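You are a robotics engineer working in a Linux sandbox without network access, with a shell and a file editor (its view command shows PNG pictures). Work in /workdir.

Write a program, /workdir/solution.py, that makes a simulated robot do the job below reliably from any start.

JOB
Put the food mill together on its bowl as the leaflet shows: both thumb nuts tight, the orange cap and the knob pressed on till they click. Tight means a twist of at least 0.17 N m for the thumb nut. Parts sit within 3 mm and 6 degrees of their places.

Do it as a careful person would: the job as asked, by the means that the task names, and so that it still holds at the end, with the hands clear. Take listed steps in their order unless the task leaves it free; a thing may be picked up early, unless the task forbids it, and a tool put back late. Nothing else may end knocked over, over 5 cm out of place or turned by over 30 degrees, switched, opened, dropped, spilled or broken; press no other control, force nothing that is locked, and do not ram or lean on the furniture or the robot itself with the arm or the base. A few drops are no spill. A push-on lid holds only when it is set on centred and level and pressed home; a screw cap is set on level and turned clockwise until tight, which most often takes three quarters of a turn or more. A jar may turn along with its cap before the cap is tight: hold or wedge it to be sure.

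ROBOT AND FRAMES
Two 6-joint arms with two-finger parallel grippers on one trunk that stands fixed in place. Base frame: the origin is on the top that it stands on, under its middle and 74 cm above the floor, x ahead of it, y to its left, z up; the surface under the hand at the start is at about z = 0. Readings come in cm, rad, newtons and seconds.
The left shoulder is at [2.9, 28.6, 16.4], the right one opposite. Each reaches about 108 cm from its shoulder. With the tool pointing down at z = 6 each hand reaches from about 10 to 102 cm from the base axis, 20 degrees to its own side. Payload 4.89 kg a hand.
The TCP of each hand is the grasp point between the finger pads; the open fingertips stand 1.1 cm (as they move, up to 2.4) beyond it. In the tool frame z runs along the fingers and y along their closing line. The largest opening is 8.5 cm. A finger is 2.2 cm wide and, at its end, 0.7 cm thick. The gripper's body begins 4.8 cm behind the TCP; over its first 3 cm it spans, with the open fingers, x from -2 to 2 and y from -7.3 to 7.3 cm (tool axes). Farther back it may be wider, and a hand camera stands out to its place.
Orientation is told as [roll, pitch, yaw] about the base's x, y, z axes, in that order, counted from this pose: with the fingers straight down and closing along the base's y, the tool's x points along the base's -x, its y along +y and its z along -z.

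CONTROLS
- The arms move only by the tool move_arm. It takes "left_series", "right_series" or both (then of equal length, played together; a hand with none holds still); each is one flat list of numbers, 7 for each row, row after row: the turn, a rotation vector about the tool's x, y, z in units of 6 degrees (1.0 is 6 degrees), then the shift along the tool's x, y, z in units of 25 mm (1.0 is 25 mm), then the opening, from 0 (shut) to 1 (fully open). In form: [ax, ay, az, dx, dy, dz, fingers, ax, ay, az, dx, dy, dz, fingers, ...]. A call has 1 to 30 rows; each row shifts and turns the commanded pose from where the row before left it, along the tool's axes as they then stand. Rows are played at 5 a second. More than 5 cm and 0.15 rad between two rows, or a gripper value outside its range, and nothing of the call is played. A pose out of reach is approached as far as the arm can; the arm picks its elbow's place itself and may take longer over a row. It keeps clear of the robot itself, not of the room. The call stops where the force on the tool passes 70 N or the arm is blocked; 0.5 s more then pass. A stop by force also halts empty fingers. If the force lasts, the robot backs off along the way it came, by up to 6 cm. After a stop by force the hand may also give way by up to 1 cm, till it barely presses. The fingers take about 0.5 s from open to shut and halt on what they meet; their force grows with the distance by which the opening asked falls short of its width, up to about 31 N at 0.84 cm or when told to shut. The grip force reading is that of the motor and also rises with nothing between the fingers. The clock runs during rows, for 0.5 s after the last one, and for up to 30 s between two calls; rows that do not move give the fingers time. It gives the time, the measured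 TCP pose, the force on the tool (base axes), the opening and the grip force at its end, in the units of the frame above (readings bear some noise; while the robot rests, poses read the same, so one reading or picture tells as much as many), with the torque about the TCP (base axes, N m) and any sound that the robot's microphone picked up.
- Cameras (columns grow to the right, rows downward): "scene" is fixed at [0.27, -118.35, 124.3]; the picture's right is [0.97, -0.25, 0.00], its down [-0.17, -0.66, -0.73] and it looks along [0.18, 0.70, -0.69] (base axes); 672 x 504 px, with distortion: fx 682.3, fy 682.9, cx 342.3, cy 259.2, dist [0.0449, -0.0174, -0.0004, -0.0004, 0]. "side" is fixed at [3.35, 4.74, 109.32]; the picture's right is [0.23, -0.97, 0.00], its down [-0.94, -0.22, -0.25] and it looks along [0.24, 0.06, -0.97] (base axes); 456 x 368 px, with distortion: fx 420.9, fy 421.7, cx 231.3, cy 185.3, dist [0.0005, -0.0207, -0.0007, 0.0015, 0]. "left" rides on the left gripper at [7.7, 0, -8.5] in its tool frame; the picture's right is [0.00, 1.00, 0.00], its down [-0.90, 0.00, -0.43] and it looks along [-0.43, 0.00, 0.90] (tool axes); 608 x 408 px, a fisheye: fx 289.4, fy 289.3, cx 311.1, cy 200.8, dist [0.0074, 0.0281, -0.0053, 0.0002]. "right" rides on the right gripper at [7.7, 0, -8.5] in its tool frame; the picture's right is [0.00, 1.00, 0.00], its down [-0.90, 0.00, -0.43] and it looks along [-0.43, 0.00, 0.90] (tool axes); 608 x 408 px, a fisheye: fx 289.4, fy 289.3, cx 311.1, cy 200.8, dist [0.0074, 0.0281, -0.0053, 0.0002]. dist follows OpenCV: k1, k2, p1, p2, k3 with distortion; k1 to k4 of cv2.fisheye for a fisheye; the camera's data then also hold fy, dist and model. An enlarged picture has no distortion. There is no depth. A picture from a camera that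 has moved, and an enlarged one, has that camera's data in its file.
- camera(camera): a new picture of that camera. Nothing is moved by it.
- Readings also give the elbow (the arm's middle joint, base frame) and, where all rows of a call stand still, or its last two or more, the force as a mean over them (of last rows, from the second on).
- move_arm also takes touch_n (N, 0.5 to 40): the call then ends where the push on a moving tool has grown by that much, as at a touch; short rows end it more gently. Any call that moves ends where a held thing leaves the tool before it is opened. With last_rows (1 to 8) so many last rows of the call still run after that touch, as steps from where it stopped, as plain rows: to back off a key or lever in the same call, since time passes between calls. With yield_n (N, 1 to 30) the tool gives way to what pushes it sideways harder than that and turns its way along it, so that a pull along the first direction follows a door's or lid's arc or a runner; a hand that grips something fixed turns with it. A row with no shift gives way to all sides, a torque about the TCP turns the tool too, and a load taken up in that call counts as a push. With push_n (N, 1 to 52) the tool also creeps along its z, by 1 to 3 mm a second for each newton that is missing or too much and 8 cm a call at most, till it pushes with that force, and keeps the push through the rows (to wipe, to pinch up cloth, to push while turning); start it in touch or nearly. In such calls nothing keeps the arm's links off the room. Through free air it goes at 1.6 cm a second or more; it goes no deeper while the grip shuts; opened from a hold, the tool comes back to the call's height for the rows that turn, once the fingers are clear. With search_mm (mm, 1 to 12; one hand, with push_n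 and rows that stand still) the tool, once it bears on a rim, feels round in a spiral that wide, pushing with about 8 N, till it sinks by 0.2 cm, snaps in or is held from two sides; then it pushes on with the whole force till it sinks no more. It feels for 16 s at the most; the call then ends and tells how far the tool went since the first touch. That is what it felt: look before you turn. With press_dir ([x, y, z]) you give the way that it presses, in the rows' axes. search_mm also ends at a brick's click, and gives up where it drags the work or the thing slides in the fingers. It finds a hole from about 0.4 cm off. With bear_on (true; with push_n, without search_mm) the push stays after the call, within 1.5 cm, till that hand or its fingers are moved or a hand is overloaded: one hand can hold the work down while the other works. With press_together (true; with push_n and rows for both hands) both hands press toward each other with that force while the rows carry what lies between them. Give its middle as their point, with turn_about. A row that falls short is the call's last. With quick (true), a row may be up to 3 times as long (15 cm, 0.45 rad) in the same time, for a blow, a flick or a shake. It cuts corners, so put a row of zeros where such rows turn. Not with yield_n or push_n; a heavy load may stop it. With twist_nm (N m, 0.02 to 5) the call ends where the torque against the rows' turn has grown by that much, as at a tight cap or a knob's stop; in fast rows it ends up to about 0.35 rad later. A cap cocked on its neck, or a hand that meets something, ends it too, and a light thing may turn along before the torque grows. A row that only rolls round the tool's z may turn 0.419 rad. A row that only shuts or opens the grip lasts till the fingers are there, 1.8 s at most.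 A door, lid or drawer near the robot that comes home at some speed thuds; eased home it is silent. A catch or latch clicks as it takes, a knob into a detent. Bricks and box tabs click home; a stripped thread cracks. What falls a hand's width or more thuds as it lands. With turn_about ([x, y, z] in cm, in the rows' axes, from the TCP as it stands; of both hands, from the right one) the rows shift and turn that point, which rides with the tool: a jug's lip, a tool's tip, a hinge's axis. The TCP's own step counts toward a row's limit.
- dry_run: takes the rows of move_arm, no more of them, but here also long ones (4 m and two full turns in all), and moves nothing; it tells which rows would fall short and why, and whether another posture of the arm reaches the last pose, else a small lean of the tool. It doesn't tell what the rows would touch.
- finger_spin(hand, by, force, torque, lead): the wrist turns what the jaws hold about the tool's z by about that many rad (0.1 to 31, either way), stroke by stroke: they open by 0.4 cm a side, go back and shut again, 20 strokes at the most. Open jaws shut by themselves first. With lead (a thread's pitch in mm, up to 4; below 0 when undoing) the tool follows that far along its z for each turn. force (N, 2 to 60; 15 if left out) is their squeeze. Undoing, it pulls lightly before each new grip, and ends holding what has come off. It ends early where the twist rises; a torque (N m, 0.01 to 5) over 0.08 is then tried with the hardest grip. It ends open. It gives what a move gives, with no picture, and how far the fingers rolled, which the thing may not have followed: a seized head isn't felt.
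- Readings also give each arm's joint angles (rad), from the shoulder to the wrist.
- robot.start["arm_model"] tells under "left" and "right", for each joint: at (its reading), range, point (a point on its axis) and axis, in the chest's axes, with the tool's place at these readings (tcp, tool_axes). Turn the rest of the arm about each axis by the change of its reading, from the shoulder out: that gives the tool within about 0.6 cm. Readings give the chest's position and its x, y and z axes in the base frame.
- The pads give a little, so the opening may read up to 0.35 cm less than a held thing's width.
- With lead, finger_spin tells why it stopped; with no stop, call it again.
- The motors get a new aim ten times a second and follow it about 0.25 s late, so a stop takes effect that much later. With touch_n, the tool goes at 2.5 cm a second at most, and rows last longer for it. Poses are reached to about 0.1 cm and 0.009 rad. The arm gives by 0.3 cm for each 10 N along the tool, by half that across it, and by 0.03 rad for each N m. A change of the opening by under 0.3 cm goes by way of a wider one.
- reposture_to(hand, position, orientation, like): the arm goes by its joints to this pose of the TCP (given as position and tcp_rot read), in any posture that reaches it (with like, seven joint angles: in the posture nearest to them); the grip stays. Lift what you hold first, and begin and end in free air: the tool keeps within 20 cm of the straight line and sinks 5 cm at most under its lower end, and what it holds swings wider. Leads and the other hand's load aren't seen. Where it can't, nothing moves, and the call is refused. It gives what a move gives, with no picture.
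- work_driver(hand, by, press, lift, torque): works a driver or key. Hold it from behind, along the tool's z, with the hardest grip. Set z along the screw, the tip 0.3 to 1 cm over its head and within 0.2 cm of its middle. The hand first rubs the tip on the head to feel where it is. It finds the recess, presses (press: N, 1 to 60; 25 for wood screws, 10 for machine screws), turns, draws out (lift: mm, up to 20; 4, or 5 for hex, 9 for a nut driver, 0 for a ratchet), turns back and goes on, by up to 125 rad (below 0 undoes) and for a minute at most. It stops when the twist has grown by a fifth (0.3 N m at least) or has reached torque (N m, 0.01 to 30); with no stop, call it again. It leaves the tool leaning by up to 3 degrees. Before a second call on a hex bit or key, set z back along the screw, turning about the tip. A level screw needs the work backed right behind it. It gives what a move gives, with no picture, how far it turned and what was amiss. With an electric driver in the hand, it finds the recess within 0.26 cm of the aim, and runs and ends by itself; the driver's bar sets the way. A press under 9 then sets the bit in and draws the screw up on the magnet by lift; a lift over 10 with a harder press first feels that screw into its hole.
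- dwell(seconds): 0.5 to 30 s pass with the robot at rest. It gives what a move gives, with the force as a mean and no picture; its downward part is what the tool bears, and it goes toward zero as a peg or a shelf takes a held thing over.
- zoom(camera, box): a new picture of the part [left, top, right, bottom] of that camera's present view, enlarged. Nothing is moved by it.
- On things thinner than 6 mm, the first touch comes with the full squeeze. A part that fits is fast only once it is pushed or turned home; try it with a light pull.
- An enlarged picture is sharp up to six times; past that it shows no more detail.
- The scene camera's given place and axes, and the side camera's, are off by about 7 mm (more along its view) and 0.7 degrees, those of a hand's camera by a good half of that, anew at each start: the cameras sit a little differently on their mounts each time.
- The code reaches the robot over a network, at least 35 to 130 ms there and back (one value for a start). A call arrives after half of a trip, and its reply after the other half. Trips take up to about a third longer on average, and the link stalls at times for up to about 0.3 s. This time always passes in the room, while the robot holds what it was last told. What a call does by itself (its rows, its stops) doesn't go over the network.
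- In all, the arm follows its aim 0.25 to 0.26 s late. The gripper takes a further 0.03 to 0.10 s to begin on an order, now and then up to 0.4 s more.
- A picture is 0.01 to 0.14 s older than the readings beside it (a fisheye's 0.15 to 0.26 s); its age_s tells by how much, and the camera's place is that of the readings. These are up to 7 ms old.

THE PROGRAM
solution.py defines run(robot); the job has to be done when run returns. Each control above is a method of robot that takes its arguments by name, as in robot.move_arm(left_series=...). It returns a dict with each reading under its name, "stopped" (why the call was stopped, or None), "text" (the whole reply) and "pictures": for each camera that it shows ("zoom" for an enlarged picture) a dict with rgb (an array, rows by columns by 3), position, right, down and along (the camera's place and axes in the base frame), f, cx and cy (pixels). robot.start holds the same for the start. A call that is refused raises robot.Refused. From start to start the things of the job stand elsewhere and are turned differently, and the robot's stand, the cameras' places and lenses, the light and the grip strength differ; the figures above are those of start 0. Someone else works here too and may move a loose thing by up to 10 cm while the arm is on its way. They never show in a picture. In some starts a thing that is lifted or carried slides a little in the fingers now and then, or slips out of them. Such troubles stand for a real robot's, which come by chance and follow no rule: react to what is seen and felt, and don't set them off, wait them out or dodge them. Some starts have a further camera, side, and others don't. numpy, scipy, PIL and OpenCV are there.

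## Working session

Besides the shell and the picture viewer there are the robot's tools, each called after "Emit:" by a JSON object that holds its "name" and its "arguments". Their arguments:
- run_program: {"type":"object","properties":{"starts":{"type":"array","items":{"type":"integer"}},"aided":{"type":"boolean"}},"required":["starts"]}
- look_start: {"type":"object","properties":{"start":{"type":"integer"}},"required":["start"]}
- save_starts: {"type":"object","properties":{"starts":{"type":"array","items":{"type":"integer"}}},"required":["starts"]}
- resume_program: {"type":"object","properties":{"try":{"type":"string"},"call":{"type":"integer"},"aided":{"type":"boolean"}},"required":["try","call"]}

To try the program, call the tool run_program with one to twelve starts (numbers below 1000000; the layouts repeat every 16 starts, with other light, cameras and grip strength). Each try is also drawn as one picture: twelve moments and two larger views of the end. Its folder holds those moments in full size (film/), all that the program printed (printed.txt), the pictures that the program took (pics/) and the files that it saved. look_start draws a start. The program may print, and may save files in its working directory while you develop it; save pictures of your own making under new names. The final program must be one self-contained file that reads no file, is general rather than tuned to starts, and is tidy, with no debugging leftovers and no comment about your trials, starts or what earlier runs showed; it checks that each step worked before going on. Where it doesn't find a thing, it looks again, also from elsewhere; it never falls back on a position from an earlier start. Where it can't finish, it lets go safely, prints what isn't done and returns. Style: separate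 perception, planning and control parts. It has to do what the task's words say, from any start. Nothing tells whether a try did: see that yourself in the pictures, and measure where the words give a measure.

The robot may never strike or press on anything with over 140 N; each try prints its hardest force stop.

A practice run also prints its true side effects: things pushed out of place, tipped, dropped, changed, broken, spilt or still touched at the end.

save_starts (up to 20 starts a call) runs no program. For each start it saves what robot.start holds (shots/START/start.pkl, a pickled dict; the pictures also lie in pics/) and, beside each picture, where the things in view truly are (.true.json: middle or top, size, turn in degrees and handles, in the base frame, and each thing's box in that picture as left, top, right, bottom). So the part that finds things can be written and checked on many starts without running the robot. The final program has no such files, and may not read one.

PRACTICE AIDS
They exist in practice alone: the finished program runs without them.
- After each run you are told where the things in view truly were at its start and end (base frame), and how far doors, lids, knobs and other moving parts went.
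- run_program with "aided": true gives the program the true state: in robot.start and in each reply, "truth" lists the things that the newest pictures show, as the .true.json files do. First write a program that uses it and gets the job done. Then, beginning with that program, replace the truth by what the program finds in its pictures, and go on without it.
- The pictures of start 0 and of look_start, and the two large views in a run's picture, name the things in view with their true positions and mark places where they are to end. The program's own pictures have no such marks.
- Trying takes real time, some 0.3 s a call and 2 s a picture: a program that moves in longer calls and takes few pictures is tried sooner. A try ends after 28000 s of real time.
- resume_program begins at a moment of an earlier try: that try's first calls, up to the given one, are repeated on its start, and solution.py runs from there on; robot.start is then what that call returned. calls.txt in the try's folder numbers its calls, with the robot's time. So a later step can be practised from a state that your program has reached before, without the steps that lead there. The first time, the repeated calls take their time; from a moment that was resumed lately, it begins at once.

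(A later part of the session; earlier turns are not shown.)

```bash
cd /workdir && cat src/s4_ctrl.py src/s3_plan.py
```

```text
# =============================================================================
# Control: moving, gripping, feeling and taking pictures
# =============================================================================

class Hand:
    """One arm with its gripper and camera. Each move starts from the measured pose."""

    def __init__(self, robot, side):
        self.robot, self.side = robot, side
        start = robot.start
        self.arm = Arm(np.add(start["chest position"], start["arm_model"][side]["point"][0]))
        self.lens = start["pictures"][side]
        self.optics = Optics()
        self.other = None
        self.opening = FULL_OPENING
        self.held = None
        self.held_at = None  # the held thing's pose in the tool frame
        self.seen_at = None  # the same as the hand's own camera sees it, which is a little off
        self.sounds = []
        self.read(start)

    def read(self, reply):
        rotation = Rotation.from_euler("xyz", reply[f"{self.side}_tcp_rot"]).as_matrix()
        self.pose = pose(reply[f"{self.side}_position"], rotation) @ FINGERS_DOWN
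        self.width = reply[f"{self.side}_gripper_width"]
        self.force = np.array(reply.get(f"{self.side}_mean force", reply[f"{self.side}_wrist_force"]))
        self.sounds += [sound for sound in ("snap", "pop") if sound in str(reply.get("heard"))]
        return reply

    @property
    def load(self):
        """Some points of the held thing in the tool frame."""
        if self.held:
            cloud = self.held.part.mesh.cloud
            return apply(self.held_at, cloud[::len(cloud) // 250 + 1])
        return None

    def check_grip(self):
        if self.held and self.width < self.held.part.width / 2:
            thing, self.held = self.held, None
            thing.pose = None
            raise Trouble(f"the {thing.part.name} slipped out of the fingers")

    @property
    def balls(self):
        return [group[0] for group in self.arm.balls(self.pose[None], max(self.opening, self.width))[0]]

    def rows(self, tools):
        rows = []
        for before, after in zip([self.pose, *tools], tools):
            step = inverse(before) @ after
            rows.append([*turn_vector(step) / np.radians(6), *step[:3, 3] / 2.5, self.opening / FULL_OPENING])
        return rows

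    def play(self, rows, **options):
        """Plays the rows and returns why they were stopped, or None."""
        for first in range(0, len(rows), 30):
            series = np.ravel(rows[first:first + 30]).tolist()
            reply = self.read(self.robot.move_arm(**{f"{self.side}_series": series}, **options))
            self.check_grip()
            if any("out of reach" in key for key in reply):
                raise Trouble(f"the {self.side} arm fell short")
            if reply["stopped"]:
                return reply["stopped"]
        return None

    def line(self, goal, stride=2.0, **options):
        """Moves straight to the goal, by at most `stride` cm a row."""
        step = inverse(self.pose) @ goal
        swing = turn_vector(step)
        count = int(max(np.linalg.norm(step[:3, 3]) / stride, np.linalg.norm(swing) / 0.1)) + 1
        shares = np.arange(1, count + 1) / count
        return self.play(self.rows([self.pose @ shift(*s * step[:3, 3]) @ turn(*s * swing) for s in shares]), **options)

    def follow(self, corners):
        """Moves along a planned route, pausing at its corners."""
        stride = 3.0 if self.held else 4.4
        tools = []
        for first, second in zip(corners, corners[1:]):
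            fine = self.arm.tools(between(first, second, 0.5))
            steps = [inverse(a) @ b for a, b in zip(fine, fine[1:])]
            pace = max(max(np.linalg.norm(s[:3, 3]) / stride, np.linalg.norm(turn_vector(s)) / 0.135) for s in steps)
            count = int(pace * len(steps)) + 1
            tools += [*self.arm.tools(np.linspace(first, second, count + 1)[1:]), fine[-1]]
        stopped = self.play(self.rows([self.arm.tools(corners[:1])[0], *tools]))
        if stopped:
            raise Trouble(f"the {self.side} arm was stopped: {stopped}")

    def rest(self, seconds=0.5):
        self.read(self.robot.dwell(seconds=seconds))
        self.check_grip()

    def creep_to(self, goal, point=(0, 0, 2), steps=3):
        """Closes in on the goal along the tool's z so that a point of the tool is lined up.

        Every move ends a little off at random, so the sideways misses are averaged over the steps.
        """
        if np.linalg.norm(turn_vector(inverse(self.pose) @ goal)) > 0.008:
            self.play(self.rows([pose(self.pose[:3, 3], goal[:3, :3])] * 2))
        for step in range(steps):
            miss = apply(goal, point) - apply(self.pose, point)
            gain = np.array([1 / (step + 1), 1 / (step + 1), 1 / (steps - step)])
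            self.play(self.rows([shift(*gain * miss) @ self.pose] * 2))

    def feel_down(self, depth, touch=3.0, stride=0.3):
        """Goes down by that much at the most, and tells whether something was touched."""
        return bool(self.line(shift(z=-depth) @ self.pose, stride, touch_n=touch))

    def press(self, force, tools=None, **options):
        """Pushes straight down with that force, standing still or going through the tool poses."""
        down = (-UP @ self.pose[:3, :3]).tolist()
        return self.play(self.rows(tools or [self.pose] * 4), push_n=force, press_dir=down, **options)

    def spin(self, by, torque):
        """Turns a nut stroke by stroke. Returns how far, and whether the torque was reached."""
        reply = self.read(self.robot.finger_spin(hand=self.side, by=by, force=15, lead=1.0, torque=torque))
        self.opening = self.width
        return reply["fingers rolled"], "torque asked for" in (reply["stopped"] or "")

    def set_opening(self, width):
        self.opening = float(np.clip(width, 0, FULL_OPENING))
        self.play(self.rows([self.pose] * 3))

    def look(self, point, radius, pause=0.5, at_load=False):
        """An enlarged picture of what lies within the radius of the point."""
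        if pause:
            self.rest(pause)
        x, y, z = apply(inverse(self.pose @ self.optics.mount), point)
        lens = self.lens
        angle = np.arctan2(np.hypot(x, y), z)
        pixel = np.array([lens["cx"], lens["cy"]]) + lens["f"] * angle * unit(np.array([x, y]))
        half = np.clip(lens["f"] * np.arctan2(radius, np.linalg.norm([x, y, z])), 40, 200)
        size = np.array(lens["rgb"].shape[1::-1]) - 1
        pixel = np.clip(pixel, half, size - half)
        box = np.round([*(pixel - half), *(pixel + half)]).astype(int).tolist()
        picture = self.robot.zoom(camera=self.side, box=box)["pictures"]["zoom"]
        axes = Rotation.from_matrix(np.column_stack([picture[k] for k in ("right", "down", "along")]))
        tool = pose(self.pose[:3, 3], axes.as_matrix() @ CAMERA_MOUNT[:3, :3].T)
        arms = np.concatenate([*self.balls[:2], *self.other.balls])
        screen = [apply(tool, hand_mesh(self.width).triangles)]
        if self.held and not at_load:
            screen.append(apply(tool @ self.held_at, self.held.part.mesh.triangles))
        return View(picture, tool, self.optics, np.concatenate(screen), arms)


# =============================================================================
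# Planning: kinematics, clearance, routes, viewpoints and grips
# =============================================================================

FULL_OPENING = 8.54
FINGERS_DOWN = turn(y=np.pi)


def fingertip(width):
    """How far the fingertips stand beyond the TCP at this opening."""
    return 2.4 - 1.3 * ((width - 0.8) / 7.7) ** 2


def hand_balls(width):
    """Rows of x, y, z and radius that fill the hand, in the tool frame."""
    y, tip = width / 2, fingertip(width)
    half = [(x, y + 0.38, tip - 0.38, 0.38) for x in (-0.8, 0, 0.8)]
    half += [(x, y + 0.65, tip - z, 0.65) for x in (-0.5, 0.5) for z in (1.05, 1.9, 2.8, 3.7)]
    half += [(x, y + 1.0, tip - 5.5, 1.1) for x in (-1, 1)]
    half += [(0, y + 1.9, tip - 5.3, 1.4), (0, min(y + 3.2, 5.9), tip - 7, 1.7), (0, 4.6, -7.6, 2.6)]
    body = [(0, 0, -7.2, 2.6), (0, 0, -10, 4.6), (8.5, 0, -10.2, 3.4), (5.5, 0, -11.5, 2.8), (-4.7, 0, -10, 3.2)]
    return np.concatenate([half, np.multiply(half, [1, -1, 1, 1]), body])


def hand_mesh(width):
    """What the hand hides from its own camera."""
    y, tip = width / 2, fingertip(width)
    fingers = [((-1.15, 1.15), (y - 0.05, y + 0.85), (tip - 2, tip)), ((-1.15, 1.15), (y - 0.05, y + 1.4), (tip - 4.5, tip - 2)),
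               ((-1.9, 1.9), (y - 0.6, min(y + 3.4, 7.4)), (-8, tip - 4.3))]
    return Mesh(block((-1.7, 1.7), (-5, 5), (-9, -5.4)),
                *(block(xs, np.multiply(ys, side), zs) for xs, ys, zs in fingers for side in (-1, 1)))


class Arm:
    """One arm with its elbow up.

    A state holds the TCP's position, the level part of the tool's z and the last joint's angle,
    so that a straight line between two states never runs into that joint's limit.
    """

    UPPER, FORE, OFFSET, WRIST, TOOL = 42.5, 39.2, 13.4, 10.0, 24.2
    ROLL_LIMIT = 2.95

    def __init__(self, base):
        self.base = np.asarray(base, float)

    def skeleton(self, positions, axes):
        """The wrist's centre and link, the joints before it, and whether the arm reaches."""
        side = -np.sign(self.base[1])
        centre = positions - self.TOOL * axes
        x, y, _ = (centre - self.base).T
        span = np.hypot(x, y)
        heading = np.arctan2(y, x) - side * np.arcsin(np.minimum(self.OFFSET / span, 1))
        ahead = np.stack([np.cos(heading), np.sin(heading), 0 * heading], 1)
        left = np.cross(UP, ahead)
        link = np.cross(axes, left)
        wrist = centre - self.WRIST * unit(link) - self.OFFSET * side * left
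        out, height = ((wrist - self.base) * ahead).sum(1), wrist[:, 2] - self.base[2]
        reach = np.hypot(out, height)
        fold = (self.UPPER ** 2 + reach ** 2 - self.FORE ** 2) / (2 * self.UPPER * reach)
        rise = np.arctan2(height, out) + np.arccos(np.clip(fold, -1, 1))
        elbow = self.base + self.UPPER * (np.cos(rise)[:, None] * ahead + np.sin(rise)[:, None] * UP)
        reached = ((span > self.OFFSET + 4) & (reach > 14) & (reach < self.UPPER + self.FORE - 3)
                   & (rise < 2.9) & (np.linalg.norm(link, axis=1) > 0.4) & (axes[:, 2] < -0.3))
        return centre, unit(link), wrist, elbow, side * left, reached

    def states(self, tools):
        positions, axes = tools[:, :3, 3], tools[:, :3, 2]
        zero = -self.skeleton(positions, axes)[1]
        x = tools[:, :3, 0]
        roll = np.arctan2((np.cross(zero, x) * axes).sum(1), (zero * x).sum(1))
        return np.column_stack([positions, axes[:, :2], roll])

    def tools(self, states):
        down = -np.sqrt(np.maximum(1 - (states[:, 3:5] ** 2).sum(1), 0))
        axes = unit(np.column_stack([states[:, 3:5], down]))
        zero = -self.skeleton(states[:, :3], axes)[1]
        x = np.cos(states[:, 5:]) * zero + np.sin(states[:, 5:]) * np.cross(axes, zero)
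        tools = np.tile(np.eye(4), (len(states), 1, 1))
        tools[:, :3] = np.stack([x, np.cross(axes, x), axes, states[:, :3]], -1)
        return tools

    def balls(self, tools, width):
        """For each tool pose, balls that fill the upper arm, forearm, wrist and hand."""
        axes = tools[:, :3, 2]
        centre, link, wrist, elbow, inward, reached = self.skeleton(tools[:, :3, 3], axes)
        base = np.broadcast_to(self.base, elbow.shape)

        def chain(start, end, count, radius):
            points = np.linspace(start, end, count, axis=1)
            return np.concatenate([points, np.full((len(points), count, 1), radius)], -1)

        upper = [chain(base - 12 * UP, base, 3, 7.0), chain(base, base + 15 * inward, 3, 6.5),
                 chain(base + 13.8 * inward, elbow + 13.8 * inward, 10, 5.0),
                 chain(elbow, elbow + 15 * inward, 3, 6.5)]
        fore = [chain(elbow, wrist, 9, 4.5)]
        joint = [chain(wrist - 2 * inward, wrist + 13 * inward, 4, 4.6),
                 chain(centre - 12 * link, centre, 4, 4.6), chain(centre - 2 * axes, centre + 11 * axes, 4, 4.6)]
        local = hand_balls(width)
        hand = np.tile(local, (len(tools), 1, 1))
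        hand[..., :3] = np.einsum("nij,kj->nki", tools[:, :3, :3], local[:, :3]) + tools[:, None, :3, 3]
        reached &= np.abs(self.states(tools)[:, 5]) < self.ROLL_LIMIT
        return [np.concatenate(group, 1) for group in (upper, fore, joint)] + [hand], reached

    def all_balls(self, tool, width):
        return np.concatenate(self.balls(tool[None], width)[0], 1)[0]


def ball_gaps(first, second):
    apart = np.linalg.norm(first[:, :, None, :3] - second[:, None, :, :3], axis=-1)
    return (apart - first[:, :, None, 3] - second[:, None, :, 3]).min((1, 2))


class Space:
    """Tells how clear one arm is of the room, the things, the other arm and itself."""

    AMPLE = 3.0

    def __init__(self, arm, room, things, other_arm):
        self.arm, self.boxes, self.other_arm = arm, room.boxes(), other_arm
        clouds = [apply(thing.pose, thing.part.mesh.cloud) for thing in things]
        self.tree = cKDTree(np.concatenate([[-UP], *clouds]), balanced_tree=False, compact_nodes=False)

    def beside(self, other_arm):
        """The same space with the other arm elsewhere."""
        space = copy.copy(self)
        space.other_arm = other_arm
        return space

    def gaps_of(self, balls):
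        """The clearance of each ball from the room and the things."""
        centres, radii = balls[..., :3], balls[..., 3]
        gaps = np.full(radii.shape, self.AMPLE)
        for frame, low, high in self.boxes:
            local = apply(inverse(frame), centres)
            beyond = np.maximum(low - local, local - high)
            outside = np.linalg.norm(np.maximum(beyond, 0), axis=-1) + np.minimum(beyond.max(-1), 0)
            gaps = np.minimum(gaps, outside - radii)
        for chosen in (radii <= 1.5, radii > 1.5):
            near = chosen & (centres[..., 2] - radii < self.tree.maxes[2] + self.AMPLE)
            if near.any():
                distances = self.tree.query(centres[near], distance_upper_bound=radii[near].max() + self.AMPLE)[0]
                gaps[near] = np.minimum(gaps[near], distances - radii[near])
        return gaps

    def gaps(self, tools, width, load=None):
        """The clearance at each tool pose, given points of what the hand holds in the tool frame."""
        tools = np.reshape(tools, (-1, 4, 4))
        (upper, fore, joint, hand), reached = self.arm.balls(tools, width)
        bulk = np.concatenate([joint, hand[:, hand[0, :, 3] > 1.2], hand[:, :1]], 1)
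        if load is not None:
            points = np.einsum("nij,kj->nki", tools[:, :3, :3], load) + tools[:, None, :3, 3]
            points = np.concatenate([points, np.full((*points.shape[:2], 1), 0.2)], -1)
            hand, bulk = np.concatenate([hand, points], 1), np.concatenate([bulk, points[:, ::8]], 1)
        gaps = [self.gaps_of(np.concatenate([upper[:, 6:], fore, joint], 1)).min(1) - 0.5,
                self.gaps_of(hand).min(1),
                ball_gaps(bulk, upper) - 1, ball_gaps(bulk[:, joint.shape[1]:], fore) - 1,
                ball_gaps(np.concatenate([upper[:, -6:], fore, bulk], 1), self.other_arm[None]) - 2]
        return np.where(reached, np.min(gaps, 0), -self.AMPLE)


STATE_SCALE = np.array([1, 1, 1, 25, 25, 8])


def between(first, second, spacing):
    count = int(np.linalg.norm((second - first) * STATE_SCALE) / spacing) + 2
    return np.linspace(first, second, count)


def plan_route(space, start, goal, width, load=None, cruise=14.0, margin=1.8):
    """The corner states of a clear way between two tool poses, preferably at the cruising height."""
    ends = space.arm.states(np.array([start, goal]))
    ends[:, 5] = np.clip(ends[:, 5], 0.01 - Arm.ROLL_LIMIT, Arm.ROLL_LIMIT - 0.01)
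    end_gaps = space.gaps(space.arm.tools(ends), width, load)

    def clear(states):
        away = np.linalg.norm((states[:, None] - ends) * STATE_SCALE, axis=-1)
        needed = np.minimum((end_gaps - 0.2 + 0.15 * away).min(1), margin)
        return space.gaps(space.arm.tools(states), width, load) >= needed

    near_ends = [end * [1, 1, 1, lean, lean, 1] + [-back, 0, up, 0, 0, 0] for end in ends for lean in (1, 0)
                 for back in (0, 7, 15, 24) for up in (0, 3, 7, 12, 19)]
    scattered = np.random.default_rng(0).uniform([15, -45, 6, -0.5, -0.5, -2.5], [50, 45, 32, 0.5, 0.5, 2.5], (300, 6))
    for extra in (near_ends, np.concatenate([near_ends, scattered])):
        extra = np.unique(np.round(extra, 6), axis=0)
        nodes = np.concatenate([ends, extra[clear(extra)]])
        steps = nodes[:, None] - nodes
        shortfall = np.maximum(cruise - nodes[:, 2], 0)
        costs = (np.linalg.norm(steps * STATE_SCALE, axis=-1) + 3
                 + np.linalg.norm(steps[..., :2], axis=-1) * (shortfall[:, None] + shortfall) / 12)
        checked = set()
        for _ in range(400):
            before = dijkstra(costs, indices=1, return_predecessors=True)[1]
            if before[0] < 0:
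                break
            path = [0]
            while path[-1] != 1:
                path.append(before[path[-1]])
            for a, b in zip(path, path[1:]):
                if (a, b) not in checked and not clear(between(nodes[a], nodes[b], 1.2)).all():
                    costs[a, b] = costs[b, a] = np.inf
                    break
                checked.add((a, b))
            else:
                return nodes[path]
    raise Trouble("there is no clear way for the arm")


SLANTS = -np.radians([5, 20, 35, 50, 62])


def plan_viewpoint(space, start, point, size, distance, tilt, width, load, avoid):
    """A tool pose near `start` that shows the point, from another side than the eyes to avoid."""
    off_axis = turn(x=0.15) @ shift(z=distance)
    tools = np.array([shift(*point) @ turn(z=azimuth) @ turn(x=np.pi + slant) @ inverse(CAMERA_MOUNT @ off_axis)
                      for slant in SLANTS for azimuth in np.radians(np.arange(0, 360, 15))])
    eyes = (tools @ CAMERA_MOUNT)[:, :3, 3]
    sights = unit(eyes - point)
    steps = space.arm.states(tools) - space.arm.states(start[None])
    costs = np.linalg.norm(steps * STATE_SCALE, axis=1) + 60 * np.abs(np.arccos(sights[:, 2]) - tilt)
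    for eye in avoid:
        costs += 300 * np.maximum(0.6 - np.arccos(np.clip(sights @ unit(eye - point), -1, 1)), 0)
    line = point + np.linspace(size + 1.5, distance - 2, 12)[:, None, None] * sights
    hindrance = space.gaps_of(np.concatenate([line, np.zeros((*line.shape[:2], 1))], -1)).min(0)
    gaps = space.gaps(tools, width, load)
    costs += 40 * np.maximum(1.4 - hindrance, 0) + 10 * (space.AMPLE - gaps)
    if not (gaps > 1.5).any():
        raise Trouble("there is no room to look from")
    return tools[np.argmin(np.where(gaps > 1.5, costs, np.inf))]


FINGER_PLAY = 1.7
LIFT = 3.0
PITCHES = (0, 15, -15, 30, -30, 45, -45)


def grips_on(part, pitches):
    """Tool poses in the part's frame, by side and by style of grip, and what speaks against each style."""
    if part is HOPPER:
        along_wall = shift(0, 6.46, part.grip_height) @ turn(x=-0.24)
        sides = [turn(z=a) @ along_wall @ turn(z=flip) for a in np.radians([0, 20, -20, 45, -45, 135, -135])
                 for flip in (0, np.pi)]
    else:
        yaws = (0, 180) if part in (BRIDGE, CRANK) else range(0, 360, 15)
        sides = [shift(z=part.grip_height) @ turn(z=yaw) for yaw in np.radians(yaws)]
    styles = list(itertools.product(pitches, enumerate(part.grip_depths)))
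    grips = [[side @ turn(y=np.radians(pitch)) @ FINGERS_DOWN @ shift(z=depth - fingertip(part.width))
              for pitch, (_, depth) in styles] for side in sides]
    return np.array(grips), np.array([15 * rank + abs(pitch) / 2 for pitch, (rank, _) in styles])


def stand_off(part):
    """How far the open hand backs away from a grip to be clear of the part."""
    return part.mesh.high[2] - part.grip_height + part.grip_depths[0] + 2.5


def grip_costs(space, tools, part, lift):
    """What speaks against gripping or letting go at each tool pose; infinite where it is blocked."""
    shape, tools = tools.shape[:-2], tools.reshape(-1, 4, 4)
    opening = part.width + FINGER_PLAY
    backed = tools @ shift(z=-stand_off(part))
    gaps = np.full(len(tools), np.inf)
    for moved in (tools, backed, shift(z=lift) @ tools, tools @ shift(z=-stand_off(part) / 2), shift(z=lift / 2) @ tools):
        free = gaps > 0.12
        if free.any():
            gaps[free] = np.minimum(gaps[free], space.gaps(moved[free], opening))
    free = gaps > 0.12
    costs = np.full(len(tools), np.inf)
    if free.any():
        body = space.gaps(backed[free], opening)
        roll = np.abs(space.arm.states(tools[free])[:, 5])
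        costs[free] = 40 * np.maximum(0.35 - gaps[free], 0) + 8 * np.maximum(2 - body, 0) + 3 * roll
    return costs.reshape(shape)


@dataclass
class Transfer:
    """A way to bring a thing to a goal."""

    cost: float
    grip: np.ndarray = None  # the tool's pose in the thing's frame
    goal: np.ndarray = None


def plan_grip(space, thing):
    """The best grip on the thing where it is."""
    grips, style_costs = grips_on(thing.part, (0,) if thing.part is HOPPER else PITCHES)
    costs = grip_costs(space, thing.pose @ grips, thing.part, LIFT) + style_costs
    return Transfer(costs.min(), grips.reshape(-1, 4, 4)[costs.argmin()])


def plan_transfer(here, there, thing, goal, pitches):
    """The best grip that suits both the thing's place in one space and the goal in the other."""
    part = thing.part
    grips, style_costs = grips_on(part, pitches)
    taking = grip_costs(here, thing.pose @ grips, part, LIFT) + style_costs
    useful = np.isfinite(taking).any(0)
    if not useful.any():
        return Transfer(np.inf)
    grips, taking = grips[:, useful], taking[:, useful]
    costs = taking[:, None] + grip_costs(there, goal @ grips, part, part.travel + 1)
    if part.period > np.pi:
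        costs[~np.eye(len(grips), dtype=bool)] = np.inf
    first, second, style = np.unravel_index(costs.argmin(), costs.shape)
    grip = grips[first, style]
    reach = np.linalg.norm(thing.middle - here.arm.base)
    return Transfer(costs.min() + reach / 4, grip, goal @ grips[second, style] @ inverse(grip))


def free_spots(space, near, radius):
    """Places on the bench with room for something of that radius, the roomy and near ones first."""
    spots = np.array(list(itertools.product(np.arange(14, 46, 2.0), np.arange(-40, 50, 2.0), [0.0])))
    room = cKDTree(space.tree.data[::5, :2]).query(spots[:, :2])[0] - radius
    room[space.gaps_of(np.column_stack([spots + 12 * UP, np.full(len(spots), 9.0)])) < 0] = 0
    chosen = []
    for index in np.argsort(np.linalg.norm(spots - near, axis=1) + 6 * np.maximum(6 - room, 0)):
        if room[index] > 1.5 and all(np.linalg.norm(spots[index] - spot) > 5 for spot in chosen):
            chosen.append(spots[index])
    return chosen[:12]


HANDLE_WIDTH, HANDLE_OPENING, HANDLE_STAND_OFF = 2.2, 5.0, 5.0
HANDLE_GRIPS = np.array([shift(*HANDLE) @ turn(z=way * np.pi / 2) @ turn(y=-way * pitch) @ FINGERS_DOWN
                         @ shift(z=1.4 - fingertip(HANDLE_WIDTH))
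                         for pitch in np.radians([45, 30, 60]) for way in (1, -1)])


def plan_hold(holder_space, worker_space, hopper):
    """The grip on the hopper's handle that leaves the other hand most room to spin the nuts, and that room."""
    tools = hopper @ HANDLE_GRIPS
    own = np.minimum(*(holder_space.gaps(moved, HANDLE_OPENING) for moved in (tools, tools @ shift(z=-HANDLE_STAND_OFF))))
    over_nuts = apply(hopper, [(x, 0, z) for x in (STUD, -STUD) for z in (10.3, 13.0)])
    spinning = worker_space.arm.tools(np.array([[*point, 0, 0, roll] for point in over_nuts for roll in np.linspace(-2.9, 2.9, 13)]))
    rooms = []
    for tool, gap in zip(tools, own):
        holder = holder_space.arm.all_balls(tool, HANDLE_OPENING)
        rooms.append(min(worker_space.beside(holder).gaps(spinning, 3.6).min(), 0.5) + 0.1 * min(gap, 1) if gap > 0.3 else -np.inf)
    best = np.argmax(np.round(rooms, 2))
    return HANDLE_GRIPS[best], rooms[best]
```

```bash
cd /workdir && cat src/s1_geom.py src/s1b_parts.py
```

```text
"""Assembles the food mill on its bowl, as the leaflet shows.

Lengths are in cm, angles in rad, and a pose is a 4 x 4 matrix in the base frame.
The file has five parts: geometry, perception, planning, control and the job.
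"""
import copy
import itertools
from dataclasses import dataclass, replace
from functools import cached_property

import cv2
import numpy as np
from scipy.sparse.csgraph import dijkstra
from scipy.spatial import cKDTree
from scipy.spatial.transform import Rotation


class Trouble(Exception):
    """A step did not work out."""


# =============================================================================
# Geometry: poses, meshes and the parts of the mill
# =============================================================================

UP = np.array([0.0, 0.0, 1.0])


def pose(position=(0, 0, 0), rotation=None):
    matrix = np.eye(4)
    matrix[:3, 3] = position
    if rotation is not None:
        matrix[:3, :3] = rotation
    return matrix


def shift(x=0.0, y=0.0, z=0.0):
    return pose((x, y, z))


def turn(x=0.0, y=0.0, z=0.0):
    """The pose that turns by the rotation vector (x, y, z)."""
    return pose(rotation=Rotation.from_rotvec([x, y, z]).as_matrix())


def inverse(frame):
    back = frame[:3, :3].T
    return pose(-back @ frame[:3, 3], back)


def apply(frame, points):
    return (frame[:3, :3] @ np.reshape(points, (-1, 3)).T + frame[:3, 3:]).T.reshape(np.shape(points))


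def turn_vector(frame):
    return Rotation.from_matrix(frame[:3, :3]).as_rotvec()


def unit(vectors):
    return vectors / np.maximum(np.linalg.norm(vectors, axis=-1, keepdims=True), 1e-12)


def wrap(angle, period=2 * np.pi):
    return (angle + period / 2) % period - period / 2


def yaw_of(frame):
    return np.arctan2(frame[1, 0], frame[0, 0])


def lean_of(frame):
    return np.arccos(np.clip(frame[2, 2], -1, 1))


def upright(position, yaw=0.0):
    return shift(*position) @ turn(z=yaw)


def lathe(profile, sides=48, x=0.0, phase=0.0):
    """Vertex grid of an (r, z) profile, listed anticlockwise, spun about an upright axis."""
    angle = phase + 2 * np.pi * np.arange(sides) / sides
    r, z = np.array(profile, float).T[:, :, None]
    return np.stack([x + r * np.cos(angle), r * np.sin(angle), z + 0 * angle], -1)


def rod(radius, foot, top, tip=0.0, **placing):
    """Vertex grid of a cylinder whose upper end may taper."""
    end = [(radius, top - 1.5 * tip), (radius - tip, top)] if tip else [(radius, top)]
    return lathe([(0, foot), (radius, foot), *end, (0, top)], **placing)


def ring(radius, z, **placing):
    return lathe([(radius, z)], **placing)[0]


def tube(inner, outer, foot, top, **placing):
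    return lathe([(inner, foot), (outer, foot), (outer, top), (inner, top), (inner, foot)], **placing)


def fluted(grid, flutes, depth):
    angle = np.arctan2(grid[..., 1:2], grid[..., :1])
    return grid * (1 - depth * np.sin(flutes * angle / 2) ** 2 * [1, 1, 0])


def block(xs, ys, zs):
    """Vertex grid of a box, given its three ranges."""
    grid = rod(np.sqrt(0.5), *zs, sides=4, phase=np.pi / 4)
    return grid * [np.ptp(xs), np.ptp(ys), 1] + [np.mean(xs), np.mean(ys), 0]


def screw_blade(radii, span, heights, thickness, steps=24):
    """Vertex grid of a blade that winds round the z axis."""
    sections = []
    for angle, z in zip(np.linspace(*span, steps + 1), np.linspace(*heights, steps + 1)):
        corners = [(radii[0], z - thickness), (radii[0], z), (radii[1], z), (radii[1], z - thickness)]
        sections.append([(r * np.cos(angle), r * np.sin(angle), h) for r, h in corners])
    grid = np.array(sections)
    first, last = (np.broadcast_to(grid[i].mean(0), (1, 4, 3)) for i in (0, -1))
    return np.concatenate([first, grid, last])


class Mesh:
    """Solids given as vertex grids, with the edges that can show in a picture.

    Marks are the rims of holes in a flat top face, given as closed lines.
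    """

    def __init__(self, *grids, marks=()):
        triangles, edges, normals, sharp = [], [], [], []
        for grid in grids:
            beside = np.roll(grid, -1, 1)
            a, b, c, d = grid[:-1], beside[:-1], beside[1:], grid[1:]
            face = unit(np.cross(c - a, d - b))
            triangles += [np.stack(t, -2).reshape(-1, 3, 3) for t in ((a, b, c), (a, c, d))]
            rings = len(face) if np.allclose(grid[0], grid[-1]) else len(face) - 1
            for start, end, axis, count in ((b, c, 1, len(face)), (c, d, 0, rings)):
                other = np.roll(face, -1, axis)
                convex = (np.cross(face, other) * (end - start)).sum(-1) > 0
                edges.append(np.stack([start, end], -2)[:count])
                normals.append(np.stack([face, other], -2)[:count])
                sharp.append((convex & ((face * other).sum(-1) < 0.55))[:count].ravel())
        for line in marks:
            edges.append(np.stack([line, np.roll(line, -1, 0)], 1))
            normals.append(np.broadcast_to(UP, edges[-1].shape))
            sharp.append(np.ones(len(line), bool))
        self.triangles = np.concatenate(triangles)
        self.edges = np.concatenate([e.reshape(-1, 2, 3) for e in edges])
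        self.normals = np.concatenate([n.reshape(-1, 2, 3) for n in normals])
        self.sharp = np.concatenate(sharp)
        self.low, self.high = self.edges.min((0, 1)), self.edges.max((0, 1))
        self.middle = (self.low + self.high) / 2
        self.radius = np.linalg.norm(self.edges - self.middle, axis=-1).max()

    @cached_property
    def cloud(self):
        """Points all over the surface, about 3 mm apart."""
        a, b, c = self.triangles.transpose(1, 0, 2)
        counts = np.ceil(20 * np.linalg.norm(np.cross(b - a, c - a), axis=1)).astype(int)
        corners = np.repeat(self.triangles, counts, axis=0)
        shares = np.random.default_rng(0).dirichlet([0.6] * 3, len(corners))
        points = np.einsum("nk,nkj->nj", shares, corners)
        return points[np.unique(np.round(points / 0.3), axis=0, return_index=True)[1]]

    @cached_property
    def landmarks(self):
        """Eighty surface points, as far from each other as they can be."""
        chosen, apart = [], np.full(len(self.cloud), np.inf)
        for _ in range(80):
            chosen.append(self.cloud[np.argmax(apart)])
            apart = np.minimum(apart, np.linalg.norm(self.cloud - chosen[-1], axis=1))
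        return np.array(chosen)

    def contour(self, eye, spacing):
        """Edge numbers and places along them of evenly spread outline and crease points."""
        facing = np.einsum("ekj,ej->ek", self.normals, eye - self.edges.mean(1)) > 0
        shown = np.flatnonzero((facing[:, 0] != facing[:, 1]) | (facing.all(1) & self.sharp))
        along = self.edges[shown, 1] - self.edges[shown, 0]
        length = np.linalg.norm(np.cross(along, unit(eye - self.edges[shown, 0])), axis=1)
        ends = np.cumsum(length)
        stations = np.arange(spacing / 2, ends[-1], spacing)
        index = np.searchsorted(ends, stations)
        return shown[index], 1 - (ends[index] - stations) / length[index]


@dataclass(eq=False)
class Part:
    """A kind of thing on the bench. Its origin is at the foot of its axis."""

    name: str
    mesh: Mesh
    tints: tuple
    period: float = 0.0  # the turn about its axis that leaves it unchanged; 0 if it is round
    width: float = 0.0  # between the fingers
    grip_height: float = 0.0
    grip_depths: tuple = ()  # how far the fingertips may reach past that height, best first
    travel: float = 0.0  # from first meeting the mill to its seat
    other_rests: tuple = ()  # how it can lie after a fall
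    wobble: float = 0.01  # how far it may lean when it stands
    level: float = 0.2  # about how high above the bench it may stand

    @property
    def spread(self):
        """How uncertain its pose is before a fit: along x, y, z and about them."""
        return np.array([0.5, 0.5, 0.3, self.wobble, self.wobble, 0.1 if self.period else 1e-4])


@dataclass(eq=False)
class Thing:
    """One thing on the bench, where it is believed to be and where it belongs."""

    part: Part
    host: object = None
    seat: np.ndarray = None  # its place in the host's frame
    guide: object = None  # what it has to be lined up with on the way there
    post: tuple = None  # where on the guide
    pose: np.ndarray = None
    score: float = 0.0  # how well that pose fitted the pictures, from 0 to 1
    seated: bool = False

    @property
    def middle(self):
        return apply(self.pose, self.part.mesh.middle)

    @property
    def triangles(self):
        return apply(self.pose, self.part.mesh.triangles)


def lying(height, angle=np.pi / 2):
    return shift(z=height) @ turn(y=angle)


def tray_mesh(length, width, *fittings):
    x, y = length / 2, width / 2
    corners = np.array([[1, 1, 0], [-1, 1, 0], [-1, -1, 0], [1, -1, 0]])
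    profile = [(-x, 0), (0, 0), (0, 1.2), (-0.5, 1.2), (-0.6, 0.4), (-y, 0.4)]
    return Mesh(np.array([corners * [max(x + r, 0), max(y + r, 0), 0] + z * UP for r, z in profile]), *fittings)


STUD = 7.7
HANDLE = np.array([0, -11.3, 5.25])
HEX = {"sides": 6, "phase": np.pi / 6}

BOWL = Part("bowl", Mesh(lathe(
    [(0, 0), (4.9, 0), (6.03, 3.4), (6.06, 7), (5.7, 6.95), (5.7, 3.4), (5.1, 0.44), (0, 0.44)])), ("cream",))
HOPPER = Part("hopper", Mesh(
    lathe([(4.4, 0), (5.12, 0), (5.42, 1.82), (6.33, 1.82), (6.33, 2.2), (5.45, 2.2), (6.58, 7),
           (6.34, 7), (5, 0.4), (4.4, 0.4), (4.4, 0)]),
    block((6.42, 8.98), (-1.2, 1.2), (6.38, 6.98)), block((-8.98, -6.42), (-1.2, 1.2), (6.38, 6.98)),
    rod(0.3, 6.9, 8.32, 0.1, sides=16, x=STUD), rod(0.3, 6.9, 8.32, 0.1, sides=16, x=-STUD),
    block((-1.07, 1.07), (-13.5, -6.2), (4.6, 5.9))),
    ("grey", "green"), 2 * np.pi, width=0.3, grip_height=7.0, grip_depths=(2.8,), travel=1.9)
SIEVE = Part("sieve disc", Mesh(rod(4.9, 0, 0.3), rod(0.6, 0.1, 2.5, 0.12, sides=24)),
             ("grey",), width=1.2, grip_height=1.7, grip_depths=(1.0, 0.5), travel=7.0)
PADDLE = Part("paddle", Mesh(
    screw_blade((0.9, 4.6), np.radians([60, 300]), (0.33, 2.17), 0.2), rod(1.1, 0, 2.65, sides=24),
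    rod(0.495, 1, 6.92, sides=16), rod(0.46, 6.8, 8.34, **HEX), rod(0.32, 8.2, 9.35, 0.1, sides=16)),
    ("green",), 2 * np.pi, width=1.0, grip_height=5.4, grip_depths=(1.5, 0.8), travel=6.5,
    other_rests=tuple(lying(4.4, 2.08) @ turn(z=a) for a in np.radians([-90, 90, 135, 180, 225])))
SLEEVE = Part("sleeve", Mesh(tube(0.54, 0.88, 0, 3.5, sides=32)),
              ("black",), width=1.76, grip_height=2.3, grip_depths=(1.0, 0.5), travel=6.7,
              other_rests=(lying(0.88),))
BRIDGE = Part("bridge bar", Mesh(
    block((-9.1, 9.1), (-1.2, 1.2), (0, 0.6)),
    marks=[ring(0.53, 0.6), ring(0.38, 0.6, x=STUD), ring(0.38, 0.6, x=-STUD)]),
    ("grey",), np.pi, width=2.4, grip_height=0.3, grip_depths=(0.7, 0.1), travel=3.1, level=1.0)
NUT = Part("thumb nut", Mesh(fluted(tube(0.36, 1.24, 0.4, 1.6), 12, 0.08), tube(0.36, 0.7, 0, 0.42, sides=24)),
           ("green",), np.pi / 6, width=2.4, grip_height=1.1, grip_depths=(0.75, 0.45, 0.15), travel=0.8,
           other_rests=(lying(1.2), lying(1.6, np.pi)))
CRANK = Part("crank", Mesh(
    rod(1.1, 0, 1.43, sides=32), block((0.7, 5.7), (-0.78, 0.78), (0.72, 1.33)),
    rod(0.39, 1.2, 2.85, 0.1, sides=16, x=4.6), marks=[ring(0.5, 1.43, **HEX)]),
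    ("grey",), 2 * np.pi, width=2.2, grip_height=0.9, grip_depths=(0.65, 0.3), travel=2.5, wobble=0.12, level=0.5)
CAP = Part("orange cap", Mesh(lathe([(0, 0), (0.9, 0), (0.9, 1.45), (0.85, 1.56), (0.75, 1.6), (0, 1.6)], 32)),
           ("orange",), width=1.8, grip_height=1.1, grip_depths=(0.8, 0.45, 0.15), travel=1.0,
           other_rests=(lying(0.9), lying(1.6, np.pi)))
KNOB = Part("knob", Mesh(lathe([(0, 0), (1.22, 0), (1.24, 2.8), (1.1, 3.05), (0.7, 3.22), (0, 3.3)], 32)),
            ("green",), width=2.45, grip_height=1.9, grip_depths=(1.3, 0.5), travel=1.5,
            other_rests=(lying(1.23),))
LARGE_TRAY = Part("large tray", tray_mesh(30, 22), ("blue",), np.pi, level=0.0)
SMALL_TRAY = Part("small tray", tray_mesh(
    25, 22, block((7.25, 7.8), (0.4, 2.7), (0.4, 1.0)),
    *(block((x - 0.4, x + 0.4), (-4.8, -1.2), (0.4, 1.3)) for x in (-4.5, 4.5)),
    *(rod(radius, 0.4, top, 0.1, sides=12) + [x, y, 0]
      for x, y, radius, top in ((-5.5, 4.5, 0.5, 2.3), (2.5, 7, 0.45, 2.0), (3, 1.5, 0.3, 1.4)))), ("blue",), 2 * np.pi, level=0.0)
TRAYS = (LARGE_TRAY, SMALL_TRAY)


def mill_things():
    """The bowl and the parts that go on it, in the leaflet's order."""
    bowl = Thing(BOWL)
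    hopper = Thing(HOPPER, bowl, shift(z=5.18), bowl, (0, 0, 7))
    sieve = Thing(SIEVE, hopper, shift(z=0.4), hopper, (0, 0, 0.4))
    paddle = Thing(PADDLE, sieve, shift(z=0.3), sieve, (0, 0, 2))
    sleeve = Thing(SLEEVE, paddle, shift(z=2.65), paddle, (0, 0, 8))
    bridge = Thing(BRIDGE, hopper, shift(z=7.0), paddle, (0, 0, 8))
    nuts = [Thing(NUT, hopper, shift(x, 0, 7.6), hopper, (x, 0, 8)) for x in (STUD, -STUD)]
    crank = Thing(CRANK, paddle, shift(z=6.92), paddle, (0, 0, 8))
    cap = Thing(CAP, crank, shift(z=1.43), paddle, (0, 0, 9))
    knob = Thing(KNOB, crank, shift(4.6, 0, 1.33), crank, (4.6, 0, 2.4))
    return [bowl, hopper, sieve, paddle, sleeve, bridge, *nuts, crank, cap, knob]
```

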